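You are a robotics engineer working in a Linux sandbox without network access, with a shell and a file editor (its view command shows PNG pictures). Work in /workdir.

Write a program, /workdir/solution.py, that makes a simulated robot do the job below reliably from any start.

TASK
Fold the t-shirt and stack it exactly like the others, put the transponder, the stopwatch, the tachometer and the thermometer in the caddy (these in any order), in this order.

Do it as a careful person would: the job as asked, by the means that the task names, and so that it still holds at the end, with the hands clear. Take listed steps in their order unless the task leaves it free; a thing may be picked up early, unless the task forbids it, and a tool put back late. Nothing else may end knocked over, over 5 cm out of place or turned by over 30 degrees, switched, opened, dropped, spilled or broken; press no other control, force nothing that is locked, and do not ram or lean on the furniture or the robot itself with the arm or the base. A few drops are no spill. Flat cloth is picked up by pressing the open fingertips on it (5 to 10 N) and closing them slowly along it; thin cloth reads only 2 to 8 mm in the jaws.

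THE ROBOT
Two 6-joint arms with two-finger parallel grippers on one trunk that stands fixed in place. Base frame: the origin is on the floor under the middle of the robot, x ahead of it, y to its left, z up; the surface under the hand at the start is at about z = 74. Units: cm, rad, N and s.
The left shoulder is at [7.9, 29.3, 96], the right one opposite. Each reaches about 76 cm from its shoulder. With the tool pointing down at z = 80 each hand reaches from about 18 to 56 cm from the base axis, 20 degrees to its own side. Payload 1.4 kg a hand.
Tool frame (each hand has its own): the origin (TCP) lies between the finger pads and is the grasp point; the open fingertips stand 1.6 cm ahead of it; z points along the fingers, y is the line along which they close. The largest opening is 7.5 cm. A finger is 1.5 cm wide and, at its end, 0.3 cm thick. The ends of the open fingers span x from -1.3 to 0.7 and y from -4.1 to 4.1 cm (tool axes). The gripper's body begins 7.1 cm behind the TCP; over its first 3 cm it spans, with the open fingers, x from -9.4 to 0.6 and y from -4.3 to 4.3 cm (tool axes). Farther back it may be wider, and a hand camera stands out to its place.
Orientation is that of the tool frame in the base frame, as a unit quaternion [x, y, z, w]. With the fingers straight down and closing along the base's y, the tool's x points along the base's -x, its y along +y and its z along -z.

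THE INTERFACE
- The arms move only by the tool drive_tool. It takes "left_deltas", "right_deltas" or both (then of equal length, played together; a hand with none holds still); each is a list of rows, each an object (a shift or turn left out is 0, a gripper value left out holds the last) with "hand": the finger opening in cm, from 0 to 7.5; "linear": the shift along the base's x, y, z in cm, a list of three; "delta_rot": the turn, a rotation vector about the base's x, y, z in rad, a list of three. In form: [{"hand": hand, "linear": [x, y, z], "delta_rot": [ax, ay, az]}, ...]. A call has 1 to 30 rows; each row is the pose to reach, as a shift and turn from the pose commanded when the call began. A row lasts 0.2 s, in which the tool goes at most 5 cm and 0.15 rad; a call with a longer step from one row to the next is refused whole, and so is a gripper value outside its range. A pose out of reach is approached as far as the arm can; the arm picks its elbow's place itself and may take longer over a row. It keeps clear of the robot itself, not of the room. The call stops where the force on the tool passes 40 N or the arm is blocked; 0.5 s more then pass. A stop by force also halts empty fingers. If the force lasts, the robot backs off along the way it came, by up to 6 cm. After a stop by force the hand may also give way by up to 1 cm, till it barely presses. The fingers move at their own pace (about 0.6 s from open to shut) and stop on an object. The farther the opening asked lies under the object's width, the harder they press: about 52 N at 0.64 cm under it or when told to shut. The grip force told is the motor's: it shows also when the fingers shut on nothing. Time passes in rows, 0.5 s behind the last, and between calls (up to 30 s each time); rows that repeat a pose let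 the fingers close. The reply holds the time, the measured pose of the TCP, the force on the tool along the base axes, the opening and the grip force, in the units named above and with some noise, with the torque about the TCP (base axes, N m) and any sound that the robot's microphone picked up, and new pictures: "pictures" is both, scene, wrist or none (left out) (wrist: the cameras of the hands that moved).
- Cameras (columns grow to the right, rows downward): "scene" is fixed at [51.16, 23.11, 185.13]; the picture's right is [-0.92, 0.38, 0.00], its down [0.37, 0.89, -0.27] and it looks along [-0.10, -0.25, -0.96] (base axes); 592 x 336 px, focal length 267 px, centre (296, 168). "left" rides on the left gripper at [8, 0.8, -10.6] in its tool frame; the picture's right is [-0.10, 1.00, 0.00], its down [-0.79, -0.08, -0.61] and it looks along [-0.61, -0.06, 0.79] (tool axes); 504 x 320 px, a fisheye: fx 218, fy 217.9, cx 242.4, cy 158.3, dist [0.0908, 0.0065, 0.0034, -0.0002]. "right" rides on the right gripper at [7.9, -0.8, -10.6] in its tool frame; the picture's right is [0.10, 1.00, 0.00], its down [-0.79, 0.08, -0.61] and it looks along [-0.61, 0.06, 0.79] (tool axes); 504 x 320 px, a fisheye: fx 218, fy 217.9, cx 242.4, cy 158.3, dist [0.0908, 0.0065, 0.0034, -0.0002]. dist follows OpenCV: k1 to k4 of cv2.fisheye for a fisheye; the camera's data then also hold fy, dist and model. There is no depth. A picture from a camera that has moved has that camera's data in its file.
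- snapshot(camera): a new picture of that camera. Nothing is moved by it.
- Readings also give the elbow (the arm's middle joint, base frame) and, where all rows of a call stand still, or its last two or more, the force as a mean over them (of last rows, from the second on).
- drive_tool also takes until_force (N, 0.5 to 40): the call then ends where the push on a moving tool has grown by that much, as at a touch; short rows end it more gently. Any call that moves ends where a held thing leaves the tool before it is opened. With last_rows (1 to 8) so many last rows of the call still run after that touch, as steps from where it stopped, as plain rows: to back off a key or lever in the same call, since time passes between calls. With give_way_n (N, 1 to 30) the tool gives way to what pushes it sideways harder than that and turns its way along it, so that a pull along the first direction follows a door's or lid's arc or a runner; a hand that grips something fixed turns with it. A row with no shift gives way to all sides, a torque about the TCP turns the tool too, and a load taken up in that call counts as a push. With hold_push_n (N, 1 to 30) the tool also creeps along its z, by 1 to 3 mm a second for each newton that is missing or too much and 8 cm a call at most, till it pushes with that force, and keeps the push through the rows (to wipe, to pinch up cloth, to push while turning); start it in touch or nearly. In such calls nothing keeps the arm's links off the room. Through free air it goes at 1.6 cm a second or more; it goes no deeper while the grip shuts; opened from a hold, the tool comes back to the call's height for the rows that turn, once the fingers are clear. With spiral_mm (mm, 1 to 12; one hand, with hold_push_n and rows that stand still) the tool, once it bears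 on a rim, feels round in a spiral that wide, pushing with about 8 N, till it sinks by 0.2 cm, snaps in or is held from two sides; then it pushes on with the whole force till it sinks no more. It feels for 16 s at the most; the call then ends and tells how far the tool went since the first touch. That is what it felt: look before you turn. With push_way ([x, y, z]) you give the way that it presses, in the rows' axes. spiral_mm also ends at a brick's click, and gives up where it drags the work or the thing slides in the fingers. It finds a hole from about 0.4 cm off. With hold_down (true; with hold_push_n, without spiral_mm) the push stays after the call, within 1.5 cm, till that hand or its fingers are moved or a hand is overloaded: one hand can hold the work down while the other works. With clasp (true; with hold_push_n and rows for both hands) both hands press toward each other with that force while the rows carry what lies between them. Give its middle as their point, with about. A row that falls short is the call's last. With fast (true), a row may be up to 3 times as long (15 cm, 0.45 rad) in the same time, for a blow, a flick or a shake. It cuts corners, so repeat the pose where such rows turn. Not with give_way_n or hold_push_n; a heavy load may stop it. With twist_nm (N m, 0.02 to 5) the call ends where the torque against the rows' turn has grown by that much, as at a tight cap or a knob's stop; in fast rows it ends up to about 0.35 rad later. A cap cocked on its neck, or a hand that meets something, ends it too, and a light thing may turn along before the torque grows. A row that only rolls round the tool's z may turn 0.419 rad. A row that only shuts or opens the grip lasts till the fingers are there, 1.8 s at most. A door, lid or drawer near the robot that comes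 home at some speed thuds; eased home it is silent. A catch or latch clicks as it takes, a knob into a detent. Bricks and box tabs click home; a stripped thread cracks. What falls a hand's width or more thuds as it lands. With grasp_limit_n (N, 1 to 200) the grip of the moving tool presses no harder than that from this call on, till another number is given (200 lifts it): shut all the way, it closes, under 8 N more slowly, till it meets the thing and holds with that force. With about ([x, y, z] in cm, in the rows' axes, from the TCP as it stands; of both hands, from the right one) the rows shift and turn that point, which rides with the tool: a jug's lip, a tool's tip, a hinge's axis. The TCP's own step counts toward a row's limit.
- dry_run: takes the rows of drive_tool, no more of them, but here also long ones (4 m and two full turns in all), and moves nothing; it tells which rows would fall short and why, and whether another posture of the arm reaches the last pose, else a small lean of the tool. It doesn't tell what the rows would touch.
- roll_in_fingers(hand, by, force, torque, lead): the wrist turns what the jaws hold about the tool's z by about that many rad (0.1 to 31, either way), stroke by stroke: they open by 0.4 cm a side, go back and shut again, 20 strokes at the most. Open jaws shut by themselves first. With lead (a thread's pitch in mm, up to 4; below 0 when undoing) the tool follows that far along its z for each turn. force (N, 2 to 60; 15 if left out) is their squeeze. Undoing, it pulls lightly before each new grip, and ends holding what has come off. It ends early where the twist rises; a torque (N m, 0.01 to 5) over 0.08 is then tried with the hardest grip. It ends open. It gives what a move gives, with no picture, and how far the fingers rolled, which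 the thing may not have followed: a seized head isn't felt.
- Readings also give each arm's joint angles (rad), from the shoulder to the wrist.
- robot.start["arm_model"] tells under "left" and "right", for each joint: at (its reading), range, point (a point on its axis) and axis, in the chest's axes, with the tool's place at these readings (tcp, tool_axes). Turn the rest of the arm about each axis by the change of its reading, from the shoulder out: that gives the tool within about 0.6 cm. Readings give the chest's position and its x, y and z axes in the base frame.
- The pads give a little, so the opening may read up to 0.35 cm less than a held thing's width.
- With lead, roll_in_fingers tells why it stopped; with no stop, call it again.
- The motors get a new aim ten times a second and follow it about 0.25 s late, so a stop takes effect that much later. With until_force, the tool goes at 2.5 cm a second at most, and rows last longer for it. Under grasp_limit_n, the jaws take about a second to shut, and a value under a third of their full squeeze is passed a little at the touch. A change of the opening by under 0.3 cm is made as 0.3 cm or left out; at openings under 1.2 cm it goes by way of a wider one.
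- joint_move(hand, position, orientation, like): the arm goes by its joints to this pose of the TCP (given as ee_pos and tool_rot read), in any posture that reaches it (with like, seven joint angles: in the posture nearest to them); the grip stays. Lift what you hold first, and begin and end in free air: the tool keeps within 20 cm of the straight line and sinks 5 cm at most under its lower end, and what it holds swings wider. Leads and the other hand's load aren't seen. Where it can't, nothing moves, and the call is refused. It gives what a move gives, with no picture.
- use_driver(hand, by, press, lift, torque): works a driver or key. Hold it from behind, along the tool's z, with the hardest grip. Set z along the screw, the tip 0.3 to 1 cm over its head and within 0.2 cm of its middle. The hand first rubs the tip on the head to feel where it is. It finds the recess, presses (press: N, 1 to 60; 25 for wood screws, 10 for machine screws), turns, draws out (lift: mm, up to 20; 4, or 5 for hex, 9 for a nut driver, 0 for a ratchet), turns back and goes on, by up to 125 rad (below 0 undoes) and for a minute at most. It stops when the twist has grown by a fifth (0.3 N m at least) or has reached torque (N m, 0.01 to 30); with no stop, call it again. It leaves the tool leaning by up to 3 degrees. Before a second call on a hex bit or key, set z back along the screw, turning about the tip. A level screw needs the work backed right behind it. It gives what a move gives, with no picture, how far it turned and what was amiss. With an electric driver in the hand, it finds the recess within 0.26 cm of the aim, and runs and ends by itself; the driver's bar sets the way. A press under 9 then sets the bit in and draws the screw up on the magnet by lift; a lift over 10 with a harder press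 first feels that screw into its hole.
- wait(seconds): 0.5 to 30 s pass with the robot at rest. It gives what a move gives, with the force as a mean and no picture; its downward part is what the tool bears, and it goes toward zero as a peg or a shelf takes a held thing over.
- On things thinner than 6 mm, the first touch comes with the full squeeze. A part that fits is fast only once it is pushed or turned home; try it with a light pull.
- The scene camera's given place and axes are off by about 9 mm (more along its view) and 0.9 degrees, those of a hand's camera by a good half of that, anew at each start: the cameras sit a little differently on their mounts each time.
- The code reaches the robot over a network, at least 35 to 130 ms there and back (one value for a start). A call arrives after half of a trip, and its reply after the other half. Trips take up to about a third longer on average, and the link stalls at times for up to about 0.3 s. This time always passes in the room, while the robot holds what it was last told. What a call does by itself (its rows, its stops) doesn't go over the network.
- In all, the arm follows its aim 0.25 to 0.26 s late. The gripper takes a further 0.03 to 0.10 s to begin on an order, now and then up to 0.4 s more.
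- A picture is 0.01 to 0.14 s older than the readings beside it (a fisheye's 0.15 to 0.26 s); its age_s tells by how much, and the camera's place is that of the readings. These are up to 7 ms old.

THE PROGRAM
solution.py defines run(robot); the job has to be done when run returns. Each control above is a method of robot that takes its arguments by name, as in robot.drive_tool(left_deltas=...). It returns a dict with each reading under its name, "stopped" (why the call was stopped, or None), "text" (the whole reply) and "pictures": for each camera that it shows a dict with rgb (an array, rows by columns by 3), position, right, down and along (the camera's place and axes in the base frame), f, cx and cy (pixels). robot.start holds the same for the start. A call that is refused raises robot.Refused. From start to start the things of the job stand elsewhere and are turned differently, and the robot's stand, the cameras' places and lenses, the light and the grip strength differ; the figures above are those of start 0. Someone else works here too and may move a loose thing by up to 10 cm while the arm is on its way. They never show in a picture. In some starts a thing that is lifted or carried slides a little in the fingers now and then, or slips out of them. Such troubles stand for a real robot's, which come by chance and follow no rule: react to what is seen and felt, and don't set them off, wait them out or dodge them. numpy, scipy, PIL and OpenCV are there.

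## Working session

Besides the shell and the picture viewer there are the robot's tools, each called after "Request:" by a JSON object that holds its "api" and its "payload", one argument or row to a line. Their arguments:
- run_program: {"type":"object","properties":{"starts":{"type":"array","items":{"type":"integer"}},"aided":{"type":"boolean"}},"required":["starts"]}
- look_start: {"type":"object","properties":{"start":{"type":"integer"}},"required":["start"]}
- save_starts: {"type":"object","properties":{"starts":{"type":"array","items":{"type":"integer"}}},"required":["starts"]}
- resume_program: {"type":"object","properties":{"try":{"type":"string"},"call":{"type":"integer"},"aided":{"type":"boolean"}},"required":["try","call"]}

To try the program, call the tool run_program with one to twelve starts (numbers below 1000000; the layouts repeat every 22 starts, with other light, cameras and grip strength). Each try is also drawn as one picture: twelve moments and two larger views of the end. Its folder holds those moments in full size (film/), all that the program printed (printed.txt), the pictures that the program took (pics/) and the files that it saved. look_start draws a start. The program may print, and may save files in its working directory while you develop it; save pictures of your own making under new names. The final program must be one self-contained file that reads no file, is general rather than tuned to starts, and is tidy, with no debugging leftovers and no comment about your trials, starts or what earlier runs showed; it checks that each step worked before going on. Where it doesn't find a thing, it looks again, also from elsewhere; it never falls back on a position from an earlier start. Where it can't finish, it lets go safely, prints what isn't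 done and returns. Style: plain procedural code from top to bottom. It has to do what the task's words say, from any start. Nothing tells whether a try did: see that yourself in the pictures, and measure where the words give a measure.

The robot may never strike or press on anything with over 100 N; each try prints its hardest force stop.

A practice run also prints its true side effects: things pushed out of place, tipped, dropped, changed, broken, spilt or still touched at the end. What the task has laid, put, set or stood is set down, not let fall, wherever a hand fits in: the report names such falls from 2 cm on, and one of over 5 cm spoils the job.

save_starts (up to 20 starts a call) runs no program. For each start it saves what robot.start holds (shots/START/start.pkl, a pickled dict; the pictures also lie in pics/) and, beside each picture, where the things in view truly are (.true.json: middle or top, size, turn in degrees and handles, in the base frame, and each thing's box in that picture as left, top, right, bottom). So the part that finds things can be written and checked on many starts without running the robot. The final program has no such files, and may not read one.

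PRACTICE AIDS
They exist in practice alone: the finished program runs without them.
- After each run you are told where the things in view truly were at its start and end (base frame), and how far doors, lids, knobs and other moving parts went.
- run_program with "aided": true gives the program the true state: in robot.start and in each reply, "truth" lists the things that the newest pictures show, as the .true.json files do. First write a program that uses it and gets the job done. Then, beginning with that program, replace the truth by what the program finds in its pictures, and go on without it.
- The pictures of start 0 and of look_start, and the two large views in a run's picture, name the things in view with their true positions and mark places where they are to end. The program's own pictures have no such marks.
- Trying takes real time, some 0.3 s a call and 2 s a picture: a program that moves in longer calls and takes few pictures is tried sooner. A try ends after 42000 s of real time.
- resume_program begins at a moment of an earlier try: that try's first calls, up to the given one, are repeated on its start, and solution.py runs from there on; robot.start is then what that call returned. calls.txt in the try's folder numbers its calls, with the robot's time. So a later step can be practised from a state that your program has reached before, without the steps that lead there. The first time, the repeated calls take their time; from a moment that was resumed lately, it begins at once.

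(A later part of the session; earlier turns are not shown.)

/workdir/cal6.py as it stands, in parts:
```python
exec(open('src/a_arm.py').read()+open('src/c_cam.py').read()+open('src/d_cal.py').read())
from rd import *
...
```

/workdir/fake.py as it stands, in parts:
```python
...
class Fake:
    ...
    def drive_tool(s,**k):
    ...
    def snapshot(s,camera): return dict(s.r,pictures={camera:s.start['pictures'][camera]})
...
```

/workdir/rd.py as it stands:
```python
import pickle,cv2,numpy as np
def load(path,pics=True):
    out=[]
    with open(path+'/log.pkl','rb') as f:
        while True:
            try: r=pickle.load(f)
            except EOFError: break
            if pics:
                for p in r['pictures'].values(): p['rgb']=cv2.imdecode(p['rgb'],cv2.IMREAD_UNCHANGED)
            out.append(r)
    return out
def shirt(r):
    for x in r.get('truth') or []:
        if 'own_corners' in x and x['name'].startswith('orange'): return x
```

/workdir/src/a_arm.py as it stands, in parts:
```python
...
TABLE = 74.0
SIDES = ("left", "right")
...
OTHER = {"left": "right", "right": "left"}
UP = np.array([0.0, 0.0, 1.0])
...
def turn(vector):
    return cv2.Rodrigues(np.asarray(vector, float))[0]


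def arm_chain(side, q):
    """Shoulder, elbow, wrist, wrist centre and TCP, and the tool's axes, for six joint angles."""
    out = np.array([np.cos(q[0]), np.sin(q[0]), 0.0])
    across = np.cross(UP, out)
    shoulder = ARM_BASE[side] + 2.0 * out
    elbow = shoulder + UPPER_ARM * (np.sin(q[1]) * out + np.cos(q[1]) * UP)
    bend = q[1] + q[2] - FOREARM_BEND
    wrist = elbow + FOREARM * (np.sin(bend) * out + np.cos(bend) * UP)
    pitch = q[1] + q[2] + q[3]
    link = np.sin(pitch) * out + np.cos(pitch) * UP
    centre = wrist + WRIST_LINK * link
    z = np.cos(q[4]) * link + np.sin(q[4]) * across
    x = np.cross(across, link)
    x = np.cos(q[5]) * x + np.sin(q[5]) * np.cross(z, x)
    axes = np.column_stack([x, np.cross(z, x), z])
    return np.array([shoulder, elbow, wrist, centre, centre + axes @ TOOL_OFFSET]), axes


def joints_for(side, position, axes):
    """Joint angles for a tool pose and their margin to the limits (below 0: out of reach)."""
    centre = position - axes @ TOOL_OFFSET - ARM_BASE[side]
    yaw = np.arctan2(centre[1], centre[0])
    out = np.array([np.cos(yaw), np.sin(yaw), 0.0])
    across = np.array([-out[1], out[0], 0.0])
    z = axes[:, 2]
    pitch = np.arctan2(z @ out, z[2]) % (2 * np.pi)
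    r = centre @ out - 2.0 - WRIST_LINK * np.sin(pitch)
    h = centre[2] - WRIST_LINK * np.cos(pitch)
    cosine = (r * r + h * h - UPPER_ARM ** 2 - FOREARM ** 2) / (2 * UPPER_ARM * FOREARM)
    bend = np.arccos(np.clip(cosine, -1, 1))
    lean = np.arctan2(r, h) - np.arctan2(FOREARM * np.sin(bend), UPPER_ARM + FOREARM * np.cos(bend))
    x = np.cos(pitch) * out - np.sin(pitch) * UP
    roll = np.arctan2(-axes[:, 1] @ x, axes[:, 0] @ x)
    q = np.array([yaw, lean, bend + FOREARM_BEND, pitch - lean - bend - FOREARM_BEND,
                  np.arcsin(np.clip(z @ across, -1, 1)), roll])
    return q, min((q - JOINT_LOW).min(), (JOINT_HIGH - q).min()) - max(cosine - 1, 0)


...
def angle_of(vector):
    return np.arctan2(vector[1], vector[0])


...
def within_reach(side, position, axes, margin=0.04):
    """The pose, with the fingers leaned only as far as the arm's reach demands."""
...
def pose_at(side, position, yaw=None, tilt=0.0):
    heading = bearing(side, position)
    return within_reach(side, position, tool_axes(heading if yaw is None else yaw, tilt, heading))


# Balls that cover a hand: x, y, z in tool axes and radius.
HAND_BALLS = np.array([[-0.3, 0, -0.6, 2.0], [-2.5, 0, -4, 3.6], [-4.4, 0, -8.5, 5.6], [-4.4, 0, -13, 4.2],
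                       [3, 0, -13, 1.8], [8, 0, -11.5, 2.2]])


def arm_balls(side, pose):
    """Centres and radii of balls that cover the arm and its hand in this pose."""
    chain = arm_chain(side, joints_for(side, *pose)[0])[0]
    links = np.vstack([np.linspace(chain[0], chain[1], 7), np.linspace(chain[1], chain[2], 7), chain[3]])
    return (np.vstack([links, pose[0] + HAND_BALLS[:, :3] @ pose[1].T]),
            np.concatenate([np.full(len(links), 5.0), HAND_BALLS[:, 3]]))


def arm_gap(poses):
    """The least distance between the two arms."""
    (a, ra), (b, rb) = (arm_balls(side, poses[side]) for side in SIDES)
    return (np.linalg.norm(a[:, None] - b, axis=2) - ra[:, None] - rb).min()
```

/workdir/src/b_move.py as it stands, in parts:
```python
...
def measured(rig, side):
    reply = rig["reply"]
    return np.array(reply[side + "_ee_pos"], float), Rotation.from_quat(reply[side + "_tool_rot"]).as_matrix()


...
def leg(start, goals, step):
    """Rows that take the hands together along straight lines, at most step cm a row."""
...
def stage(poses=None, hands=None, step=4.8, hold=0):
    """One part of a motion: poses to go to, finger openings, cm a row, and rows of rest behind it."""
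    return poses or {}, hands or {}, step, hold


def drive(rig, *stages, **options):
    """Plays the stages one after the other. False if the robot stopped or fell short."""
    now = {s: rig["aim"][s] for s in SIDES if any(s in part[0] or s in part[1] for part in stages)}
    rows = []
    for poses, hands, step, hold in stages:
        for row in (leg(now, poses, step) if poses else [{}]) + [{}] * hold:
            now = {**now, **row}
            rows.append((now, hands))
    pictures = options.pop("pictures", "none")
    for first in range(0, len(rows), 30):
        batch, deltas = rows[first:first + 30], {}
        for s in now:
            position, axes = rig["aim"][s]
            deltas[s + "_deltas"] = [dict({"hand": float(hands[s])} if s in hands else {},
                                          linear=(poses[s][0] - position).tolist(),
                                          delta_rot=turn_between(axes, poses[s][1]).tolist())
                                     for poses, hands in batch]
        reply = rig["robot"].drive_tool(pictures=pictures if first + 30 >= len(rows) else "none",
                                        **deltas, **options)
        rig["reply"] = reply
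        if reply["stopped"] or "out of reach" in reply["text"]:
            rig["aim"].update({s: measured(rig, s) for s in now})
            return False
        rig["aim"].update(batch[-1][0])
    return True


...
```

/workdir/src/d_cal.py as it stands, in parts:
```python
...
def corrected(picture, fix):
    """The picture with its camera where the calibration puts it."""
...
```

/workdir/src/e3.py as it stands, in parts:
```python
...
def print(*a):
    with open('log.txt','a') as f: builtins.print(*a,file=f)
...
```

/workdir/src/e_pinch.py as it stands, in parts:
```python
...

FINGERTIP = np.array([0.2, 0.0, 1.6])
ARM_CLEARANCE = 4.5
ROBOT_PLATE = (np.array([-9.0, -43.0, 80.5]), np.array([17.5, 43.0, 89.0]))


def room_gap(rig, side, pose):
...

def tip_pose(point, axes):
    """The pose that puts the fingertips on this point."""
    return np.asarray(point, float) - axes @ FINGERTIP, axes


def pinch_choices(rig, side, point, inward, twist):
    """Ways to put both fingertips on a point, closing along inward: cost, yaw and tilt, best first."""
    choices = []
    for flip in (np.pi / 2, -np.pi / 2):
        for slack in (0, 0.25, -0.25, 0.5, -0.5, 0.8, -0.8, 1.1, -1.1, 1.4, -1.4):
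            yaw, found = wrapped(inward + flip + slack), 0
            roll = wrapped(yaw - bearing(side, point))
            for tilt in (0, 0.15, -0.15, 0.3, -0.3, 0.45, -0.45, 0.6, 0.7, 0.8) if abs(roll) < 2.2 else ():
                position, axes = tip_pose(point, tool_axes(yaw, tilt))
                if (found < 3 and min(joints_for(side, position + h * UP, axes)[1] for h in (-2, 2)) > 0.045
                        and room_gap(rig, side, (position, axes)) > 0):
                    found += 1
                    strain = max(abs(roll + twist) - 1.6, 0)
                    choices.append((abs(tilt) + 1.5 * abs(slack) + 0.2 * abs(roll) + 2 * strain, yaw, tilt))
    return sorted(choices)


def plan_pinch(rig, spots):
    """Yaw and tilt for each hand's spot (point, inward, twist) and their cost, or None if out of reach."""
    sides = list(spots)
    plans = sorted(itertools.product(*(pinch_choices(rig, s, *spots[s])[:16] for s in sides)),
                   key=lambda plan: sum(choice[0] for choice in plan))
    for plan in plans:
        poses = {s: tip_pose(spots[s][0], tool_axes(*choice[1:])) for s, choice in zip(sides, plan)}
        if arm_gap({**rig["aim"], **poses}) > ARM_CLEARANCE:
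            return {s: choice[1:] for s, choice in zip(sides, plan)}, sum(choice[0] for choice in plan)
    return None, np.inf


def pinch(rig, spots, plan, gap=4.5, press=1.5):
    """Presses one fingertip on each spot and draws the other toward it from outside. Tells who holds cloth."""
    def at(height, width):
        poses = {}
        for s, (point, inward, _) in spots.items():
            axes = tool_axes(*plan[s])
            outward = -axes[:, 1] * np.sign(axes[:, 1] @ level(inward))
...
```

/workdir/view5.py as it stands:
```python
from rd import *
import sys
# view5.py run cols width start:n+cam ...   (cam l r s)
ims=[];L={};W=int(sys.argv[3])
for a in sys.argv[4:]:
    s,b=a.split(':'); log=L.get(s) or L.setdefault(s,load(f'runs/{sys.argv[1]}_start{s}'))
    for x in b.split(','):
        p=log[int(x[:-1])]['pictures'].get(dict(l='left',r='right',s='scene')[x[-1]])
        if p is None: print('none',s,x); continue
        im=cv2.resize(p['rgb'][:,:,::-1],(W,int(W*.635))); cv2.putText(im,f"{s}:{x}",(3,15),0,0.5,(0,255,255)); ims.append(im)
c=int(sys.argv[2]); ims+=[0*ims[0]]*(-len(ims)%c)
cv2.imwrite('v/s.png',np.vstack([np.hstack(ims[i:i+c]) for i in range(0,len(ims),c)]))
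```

View /workdir/v/s.png

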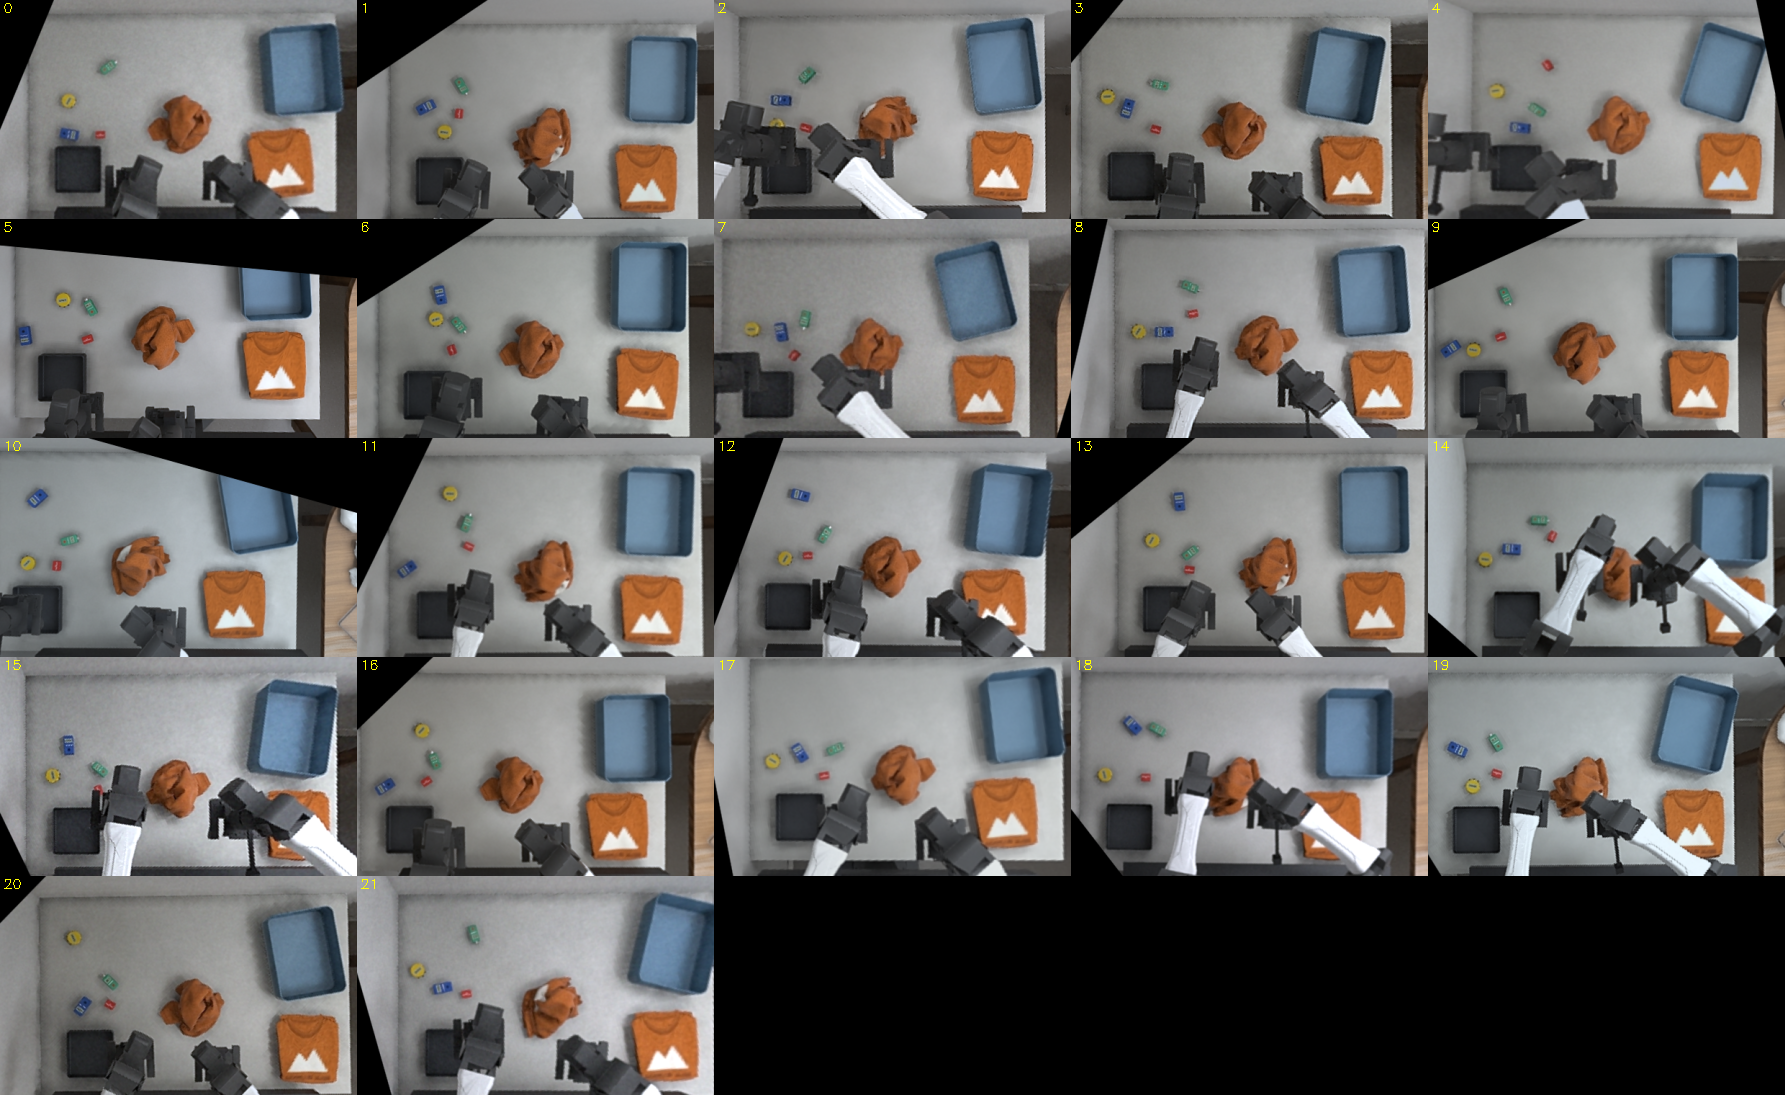

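```bash
cd /workdir; mkdir -p old; cp -r src old/src_008; head -5 runs/007_start8/log.txt | cut -c1-200; grep -n "go(robot)" -A14 src/e4.py | tail -16 | cut -c1-260; grep -A3 "LOOK cross" runs/008_start11/log.txt | cut -c1-220; grep "pinch" runs/008_start11/log.txt runs/008_start1/log.txt| cut -c1-200; python3 - <<'E'
from ds import *
np.set_printoptions(precision=2,suppress=True)
for p,y,t in (([25,31,100],0,0),([22,33,100],0,0),([20,10,100],None,0),([24,38,100],0,0),([20,51,104],1.57,0),([20,30,104],-1.57,0),([20,30,104],1.57,0),([22,17,122],-1.57,0),([74,17,122],-1.57,0),([48,0,136],None,0)):
    P=pose_at('left',p,y,t); print(p,y,joints_for('left',*P),P[1][:,2])
import pickle
print(np.array([pickle.load(open(f'shots/{s}/start.pkl','rb'))['pictures']['scene']['position'] for s in range(22)]).round().tolist())
E
```

```text
VARIANT side_hold 1 perp 0
#1 t=2.0 real=8  L[30.2 27.9 99.9] F[ 1 -1  1] g0.0/38 R[ 28.3 -26.1 100. ] F[1 0 1] g0.0/37 
#2 t=4.5 real=16  L[53.8 25.3 84.4] F[10 -1 -2] g0.0/38 R[ 31.7 -42.1  88.3] F[0 0 0] g0.0/38 
#3 t=6.9 real=26  L[46.4 20.4 83.9] F[-4  1  0] g0.0/37 R[ 29.9 -34.2  87.9] F[2 0 0] g0.0/38 
#4 t=8.9 real=34  L[36.  19.3 98.5] F[0 0 0] g0.0/37 R[ 29.9 -30.1  98.7] F[ 0  0 -1] g0.0/37 
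LOOK cross fold A[ 46.1 -14.7  76.2] B[ 51.4 -27.7  76.4] C[ 51.3 -10.2  75.5] D[ 44.5 -20.4  75.2] N[ 47.6 -27.   74.2] top 79.7 open 0.26
plan {'right': (array([ 47.3, -21. ,  74. ]), 1.61)} {'right': [0.04, 0.8]}
#44 t=107.6 real=3147 go/grab/pinch R[ 48.4 -21.4  75.8] F[ 0 -2  4] g0.39/57 
#45 t=111.3 real=3211 go L[28.2  2.7 95.3] F[1 1 2] g7.02/0 R[46.6 -9.4 99.5] F[-3 -2 -2] g0.36/56 
runs/008_start11/log.txt:#2 t=5.4 real=192 go/grab/pinch L[41.5  2.  76.3] F[-3  3  8] g0.39/57 
runs/008_start11/log.txt:#22 t=44.2 real=1823 go/pair/grab/pinch L[42.3  9.4 75.8] F[2 0 7] g0.36/11 R[ 35.9 -19.3  75.7] F[ 1 -2 11] g0.36/20 
runs/008_start11/log.txt:#32 t=66.8 real=2342 go/fold/grab/pinch L[57.7 16.3 76. ] F[ 4 -2  5] g0.39/15 R[ 66.4 -10.4  75.9] F[-8 -3  4] g0.39/59 
runs/008_start11/log.txt:#36 t=77.6 real=2703 go/fold/grab/pinch L[34.  14.3 75.7] F[-3  0 11] g0.51/7 R[ 27.6 -17.5  75.6] F[-5  1 19] g0.42/53 
runs/008_start11/log.txt:#40 t=89.4 real=2892 go/fold/grab/pinch L[45.6 14.5 75.8] F[0 3 7] g0.33/59 
runs/008_start11/log.txt:#44 t=107.6 real=3147 go/grab/pinch R[ 48.4 -21.4  75.8] F[ 0 -2  4] g0.39/57 
runs/008_start1/log.txt:#2 t=5.7 real=210 go/grab/pinch L[41.4  2.2 76.2] F[-4  5  9] g0.36/60 
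runs/008_start1/log.txt:#15 t=37.4 real=1518 go/pair/grab/pinch L[45.8 10.6 75.7] F[2 2 6] g0.32/15 R[ 37.6 -20.5  75.6] F[-1 -3  9] g0.28/16 
runs/008_start1/log.txt:#25 t=59.7 real=1867 go/fold/grab/pinch L[58.4 14.3 77.8] F[-6  2  0] g3.96/0 R[63.8 -7.8 78.7] F[-4 -1  0] g3.96/0  !! ['stopped in row 11 (right hand): the force on the tool 
runs/008_start1/log.txt:#26 t=63.1 real=1923 go/fold/grab/pinch L[57.5 14.4 76. ] F[3 1 6] g0.4/18 R[64.1 -7.  76.8] F[8 1 4] g0.32/60 
runs/008_start1/log.txt:#30 t=75.0 real=2141 go/fold/grab/pinch L[31.4 14.4 75.6] F[-2 -1  6] g0.32/23 R[ 26.  -17.4  75.7] F[-4  2 12] g0.32/17 
runs/008_start1/log.txt:#34 t=86.7 real=2469 go/fold/grab/pinch L[44.8 13.3 75.8] F[-2  2  3] g0.28/9 
runs/008_start1/log.txt:#38 t=100.8 real=2798 go/grab/pinch R[ 51.4 -21.1  76. ] F[ 1 -1  4] g0.44/60 
[25, 31, 100] 0 (array([ 0.04, -0.14,  1.88,  1.41,  0.  ,  0.04]), np.float64(0.12873963557929557)) [ 0.  0. -1.]
[22, 33, 100] 0 (array([ 0.15, -0.25,  1.96,  1.43,  0.  ,  0.15]), np.float64(0.10702660713026568)) [ 0.  0. -1.]
[20, 10, 100] None (array([-0.96,  0.06,  1.68,  1.4 ,  0.  , -0.  ]), np.float64(0.13735559941583553)) [ 0.  0. -1.]
[24, 38, 100] 0 (array([ 0.34, -0.13,  1.87,  1.4 ,  0.  ,  0.34]), np.float64(0.1306969350536562)) [ 0.  0. -1.]
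[20, 51, 104] 1.57 (array([ 1.07,  0.02,  1.55,  1.49, -0.01, -0.5 ]), np.float64(0.04493991006500231)) [ 0.04  0.06 -1.  ]
[20, 30, 104] -1.57 (array([-0.45, -0.69,  2.06,  1.49,  0.13,  1.14]), np.float64(0.040761969776664575)) [ 0.3   0.   -0.96]
[20, 30, 104] 1.57 (array([ 0.45, -0.69,  2.06,  1.49, -0.13, -1.14]), np.float64(0.040761969776664575)) [ 0.3   0.   -0.96]
[22, 17, 122] -1.57 (array([-1.  , -0.43,  1.29,  1.48,  0.23,  0.67]), np.float64(0.051800644572430166)) [ 0.57 -0.46 -0.68]
[74, 17, 122] -1.57 (array([-0.27,  0.88,  0.52,  0.19,  0.08,  1.38]), np.float64(0.09574670321667772)) [ 0.98 -0.19 -0.01]
[48, 0, 136] None (array([-0.62,  0.39,  0.52,  0.66,  0.  ,  0.  ]), np.float64(0.09795215521267736)) [ 0.81 -0.58  0.  ]
[[51.0, 23.0, 185.0], [57.0, 2.0, 221.0], [31.0, -27.0, 186.0], [60.0, 26.0, 186.0], [48.0, -39.0, 182.0], [71.0, -3.0, 185.0], [59.0, 9.0, 185.0], [38.0, -23.0, 186.0], [46.0, 19.0, 221.0], [63.0, 11.0, 188.0], [58.0, -2.0, 189.0], [56.0, 25.0, 220.0], [52.0, 31.0, 183.0], [51.0, -1.0, 222.0], [-0.0, 37.0, 214.0], [29.0, 33.0, 184.0], [58.0, 19.0, 186.0], [44.0, 14.0, 188.0], [19.0, 36.0, 220.0], [29.0, 28.0, 225.0], [56.0, 12.0, 226.0], [42.0, 25.0, 187.0]]
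```

```bash
cd /workdir; python3 - <<'E'
import re
s=open('src/a_arm.py').read()
s=s.replace('''    across = np.cross(UP, out)
    shoulder''','''    across = np.array([-out[1], out[0], 0.0])
    shoulder''')
s=s.replace('''    x = np.cross(across, link)
    x = np.cos(q[5]) * x + np.sin(q[5]) * np.cross(z, x)
    axes = np.column_stack([x, np.cross(z, x), z])
''','''    x, y = np.cos(pitch) * out - np.sin(pitch) * UP, np.cos(q[4]) * across - np.sin(q[4]) * link
    axes = np.array([x, y, z]).T @ turn(q[5] * UP)
''')
s=s[:s.index('# Balls that cover')]+'''# Balls that cover a hand: x, y, z in tool axes and radius.
HAND_BALLS = np.array([[-0.3, 0, -0.6, 2.0], [-2.5, 0, -4, 3.6], [-4.4, 0, -8.5, 5.6], [-4.4, 0, -13, 4.2],
                       [3, 0, -13, 1.8], [8, 0, -11.5, 2.2]])
ALONG_ARM = np.clip(1 - np.abs(np.append(np.linspace(0, 2, 13), 3)[:, None] - np.arange(5)), 0, 1)
RADII = np.append(np.full(len(ALONG_ARM), 5.0), HAND_BALLS[:, 3])


def arm_balls(side, pose):
    """Centres of the balls that cover the arm and its hand in this pose."""
    chain = arm_chain(side, joints_for(side, *pose)[0])[0]
    return np.vstack([ALONG_ARM @ chain, pose[0] + HAND_BALLS[:, :3] @ pose[1].T])


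def arm_gap(balls):
    """The least distance between the two arms."""
    return (spatial.distance.cdist(balls["left"], balls["right"]) - RADII[:, None] - RADII).min()


def box_gaps(boxes, points):
    """Distances of points from upright boxes (x, y, angle, half length, half width, top); below 0 inside."""
    boxes, points = np.array(list(boxes)), np.asarray(points)[:, :, None]
    local = (points[:, 0] - boxes[:, 0] + 1j * (points[:, 1] - boxes[:, 1])) * np.exp(-1j * boxes[:, 2])
    beyond = np.array([np.abs(local.real) - boxes[:, 3], np.abs(local.imag) - boxes[:, 4], points[:, 2] - boxes[:, 5]])
    return (np.linalg.norm(np.maximum(beyond, 0), axis=0) + np.minimum(beyond.max(0), 0)).min(1)


def room_gap(rig, balls):
    """The least distance of an arm from the things around, and of the hand's body from the table."""
    return min((box_gaps(rig["boxes"].values(), balls) - RADII).min(), (balls[:, 2] - RADII - TABLE)[-3:].min() + 0.7)

'''
open('src/a_arm.py','w').write(s)

s=open('src/b_move.py').read()
s=s.replace('''    pictures = options.pop("pictures", "none")
''','').replace('''        reply = rig["robot"].drive_tool(pictures=pictures if first + 30 >= len(rows) else "none",
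                                        **deltas, **options)
        rig["reply"] = reply
''','''        rig["reply"] = reply = rig["robot"].drive_tool(**deltas, **options)
''')
s+='''

def tip_pose(point, axes):
    """The pose that puts the fingertips on this point."""
    return np.asarray(point, float) - axes @ FINGERTIP, axes


def fingertip(pose):
    return pose[0] + pose[1] @ FINGERTIP


def yaw_of(axes):
    return angle_of(axes[:, 1]) - np.pi / 2


def arranged(rig, wishes, seeds=None, even=0.0):
    """Poses with the fingertips on the wished points, turned as near to the wished axes as reach and room allow.

    With even, both fingertips of a hand are kept at one height. Also gives what the compromise costs."""
    seeds = seeds or {s: within_reach(s, *tip_pose(*wish)) for s, wish in wishes.items()}
    balls = {s: arm_balls(s, rig["aim"][s]) for s in SIDES}

    def poses_at(x):
        return {s: tip_pose(wishes[s][0], turn(spin) @ seeds[s][1]) for s, spin in zip(wishes, x.reshape(-1, 3))}

    def strain(x):
        parts = [0.15 * x]
        for s, pose in poses_at(x).items():
            balls[s], off = arm_balls(s, pose), pose[1] - wishes[s][1]
            parts += [off[:, 1], off[:, 2], [even * off[2, 1], 15 * max(0.11 - joints_for(s, *pose)[1], 0),
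                                             1.5 * max(ROOM_CLEARANCE - room_gap(rig, balls[s]), 0)]]
        return np.concatenate(parts + [[max(ARM_CLEARANCE - arm_gap(balls), 0)]])

    best = optimize.least_squares(strain, np.full(3 * len(wishes), 0.05), ftol=0.003, max_nfev=25)
    return poses_at(best.x), best.cost


def glide(rig, path, step=4.0):
    """Takes the fingertips through wished points and axes. False if the robot stopped or fell short."""
    poses, stages = rig["aim"], []
    for wishes in path:
        poses = arranged(rig, wishes, poses)[0]
        stages.append(stage(poses, step=step))
    return drive(rig, *stages)


def free_way(rig, goals, hands=None, hold=0):
    """Stages that take empty hands to these poses: together if they keep clear so, else one after the other."""
    def clearance(order):
        now, gaps = dict(rig["aim"]), [ARM_CLEARANCE - 0.7]
        for part in order:
            for row in leg(now, part, 4.8):
                now = {**now, **row}
                gaps.append(arm_gap({s: arm_balls(s, now[s]) for s in SIDES}))
        return min(gaps)

    order = [goals]
    if len(goals) > 1 and clearance(order) < ARM_CLEARANCE - 0.7:
        order = max([order] + [[{s: goals[s]}, {OTHER[s]: goals[OTHER[s]]}] for s in SIDES], key=clearance)
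    return [stage(part, hands) for part in order[:-1]] + [stage(order[-1], hands, hold=hold)]

'''
s=s.replace('''moving

''','''moving

FINGERTIP = np.array([0.2, 0.0, 1.6])
ARM_CLEARANCE, ROOM_CLEARANCE = 5.0, 1.0
''',1)
open('src/b_move.py','w').write(s)

s=open('src/d_cal.py').read().rstrip()+'''


def raw_picture(rig, camera):
    picture = rig["robot"].snapshot(camera=camera)["pictures"][camera]
    if camera == "scene":
        return picture
    tool = measured(rig, camera)
    return dict(picture, side=camera, tool=tool, joints=joints_for(camera, *tool)[0])


def take_picture(rig, camera):
    return corrected(raw_picture(rig, camera), rig["fixes"][camera])

'''
open('src/d_cal.py','w').write(s)
E
git -C /workdir status >/dev/null 2>&1; rm -f src/e1.py src/e2.py src/e3.py src/e4.py src/e5.py src/b_move0.py src/e_pinch.py src/f_air.py; mv src/g_shape.py src/e_shape.py; grep -n "within_reach\|pose_at" old/src_008/e4.py | head -8 | cut -c1-330; python3 view5.py 007 4 450 8:1l,2l,3l,4l,1r,2r,3r,4r
```

```text
4:    drive(rig, stage(shifted(rig, SIDES, 7*UP)), stage({s: pose_at(s,[24,SIGN[s]*31,98],0) for s in SIDES}))
26:    at=lambda h:{s:within_reach(s,poses[s][0]+h*UP,poses[s][1]) for s in SIDES}
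41:        drive(rig,stage({'left':pose_at('left',*L),'right':pose_at('right',*R)},{s:0 for s in SIDES},hold=3),pictures='both' if L[0][2]==100 else 'wrist')
42:    drive(rig,stage({'left':watch_pose(rig,'left') if False else pose_at('left',[28,27,102]),'right':pose_at('right',[c[0],c[1],93])},{s:7 for s in SIDES}))
43:    drive(rig,stage({'right':pose_at('right',[c[0],c[1],82])}),stage(hands={'right':0}))
45:        drive(rig,stage(hands={'right':7}),stage({'right':pose_at('right',[c[0],c[1],78])}),stage(hands={'right':0}))
46:    drive(rig,stage({'right':pose_at('right',hang_point(rig)),'left':watch_pose(rig,'left')},hold=2))
55:        drive(rig,stage({s:pose_at(s,[52,rig['middle']+SIGN[s]*span/2,116],0) for s in SIDES},hold=1))
```

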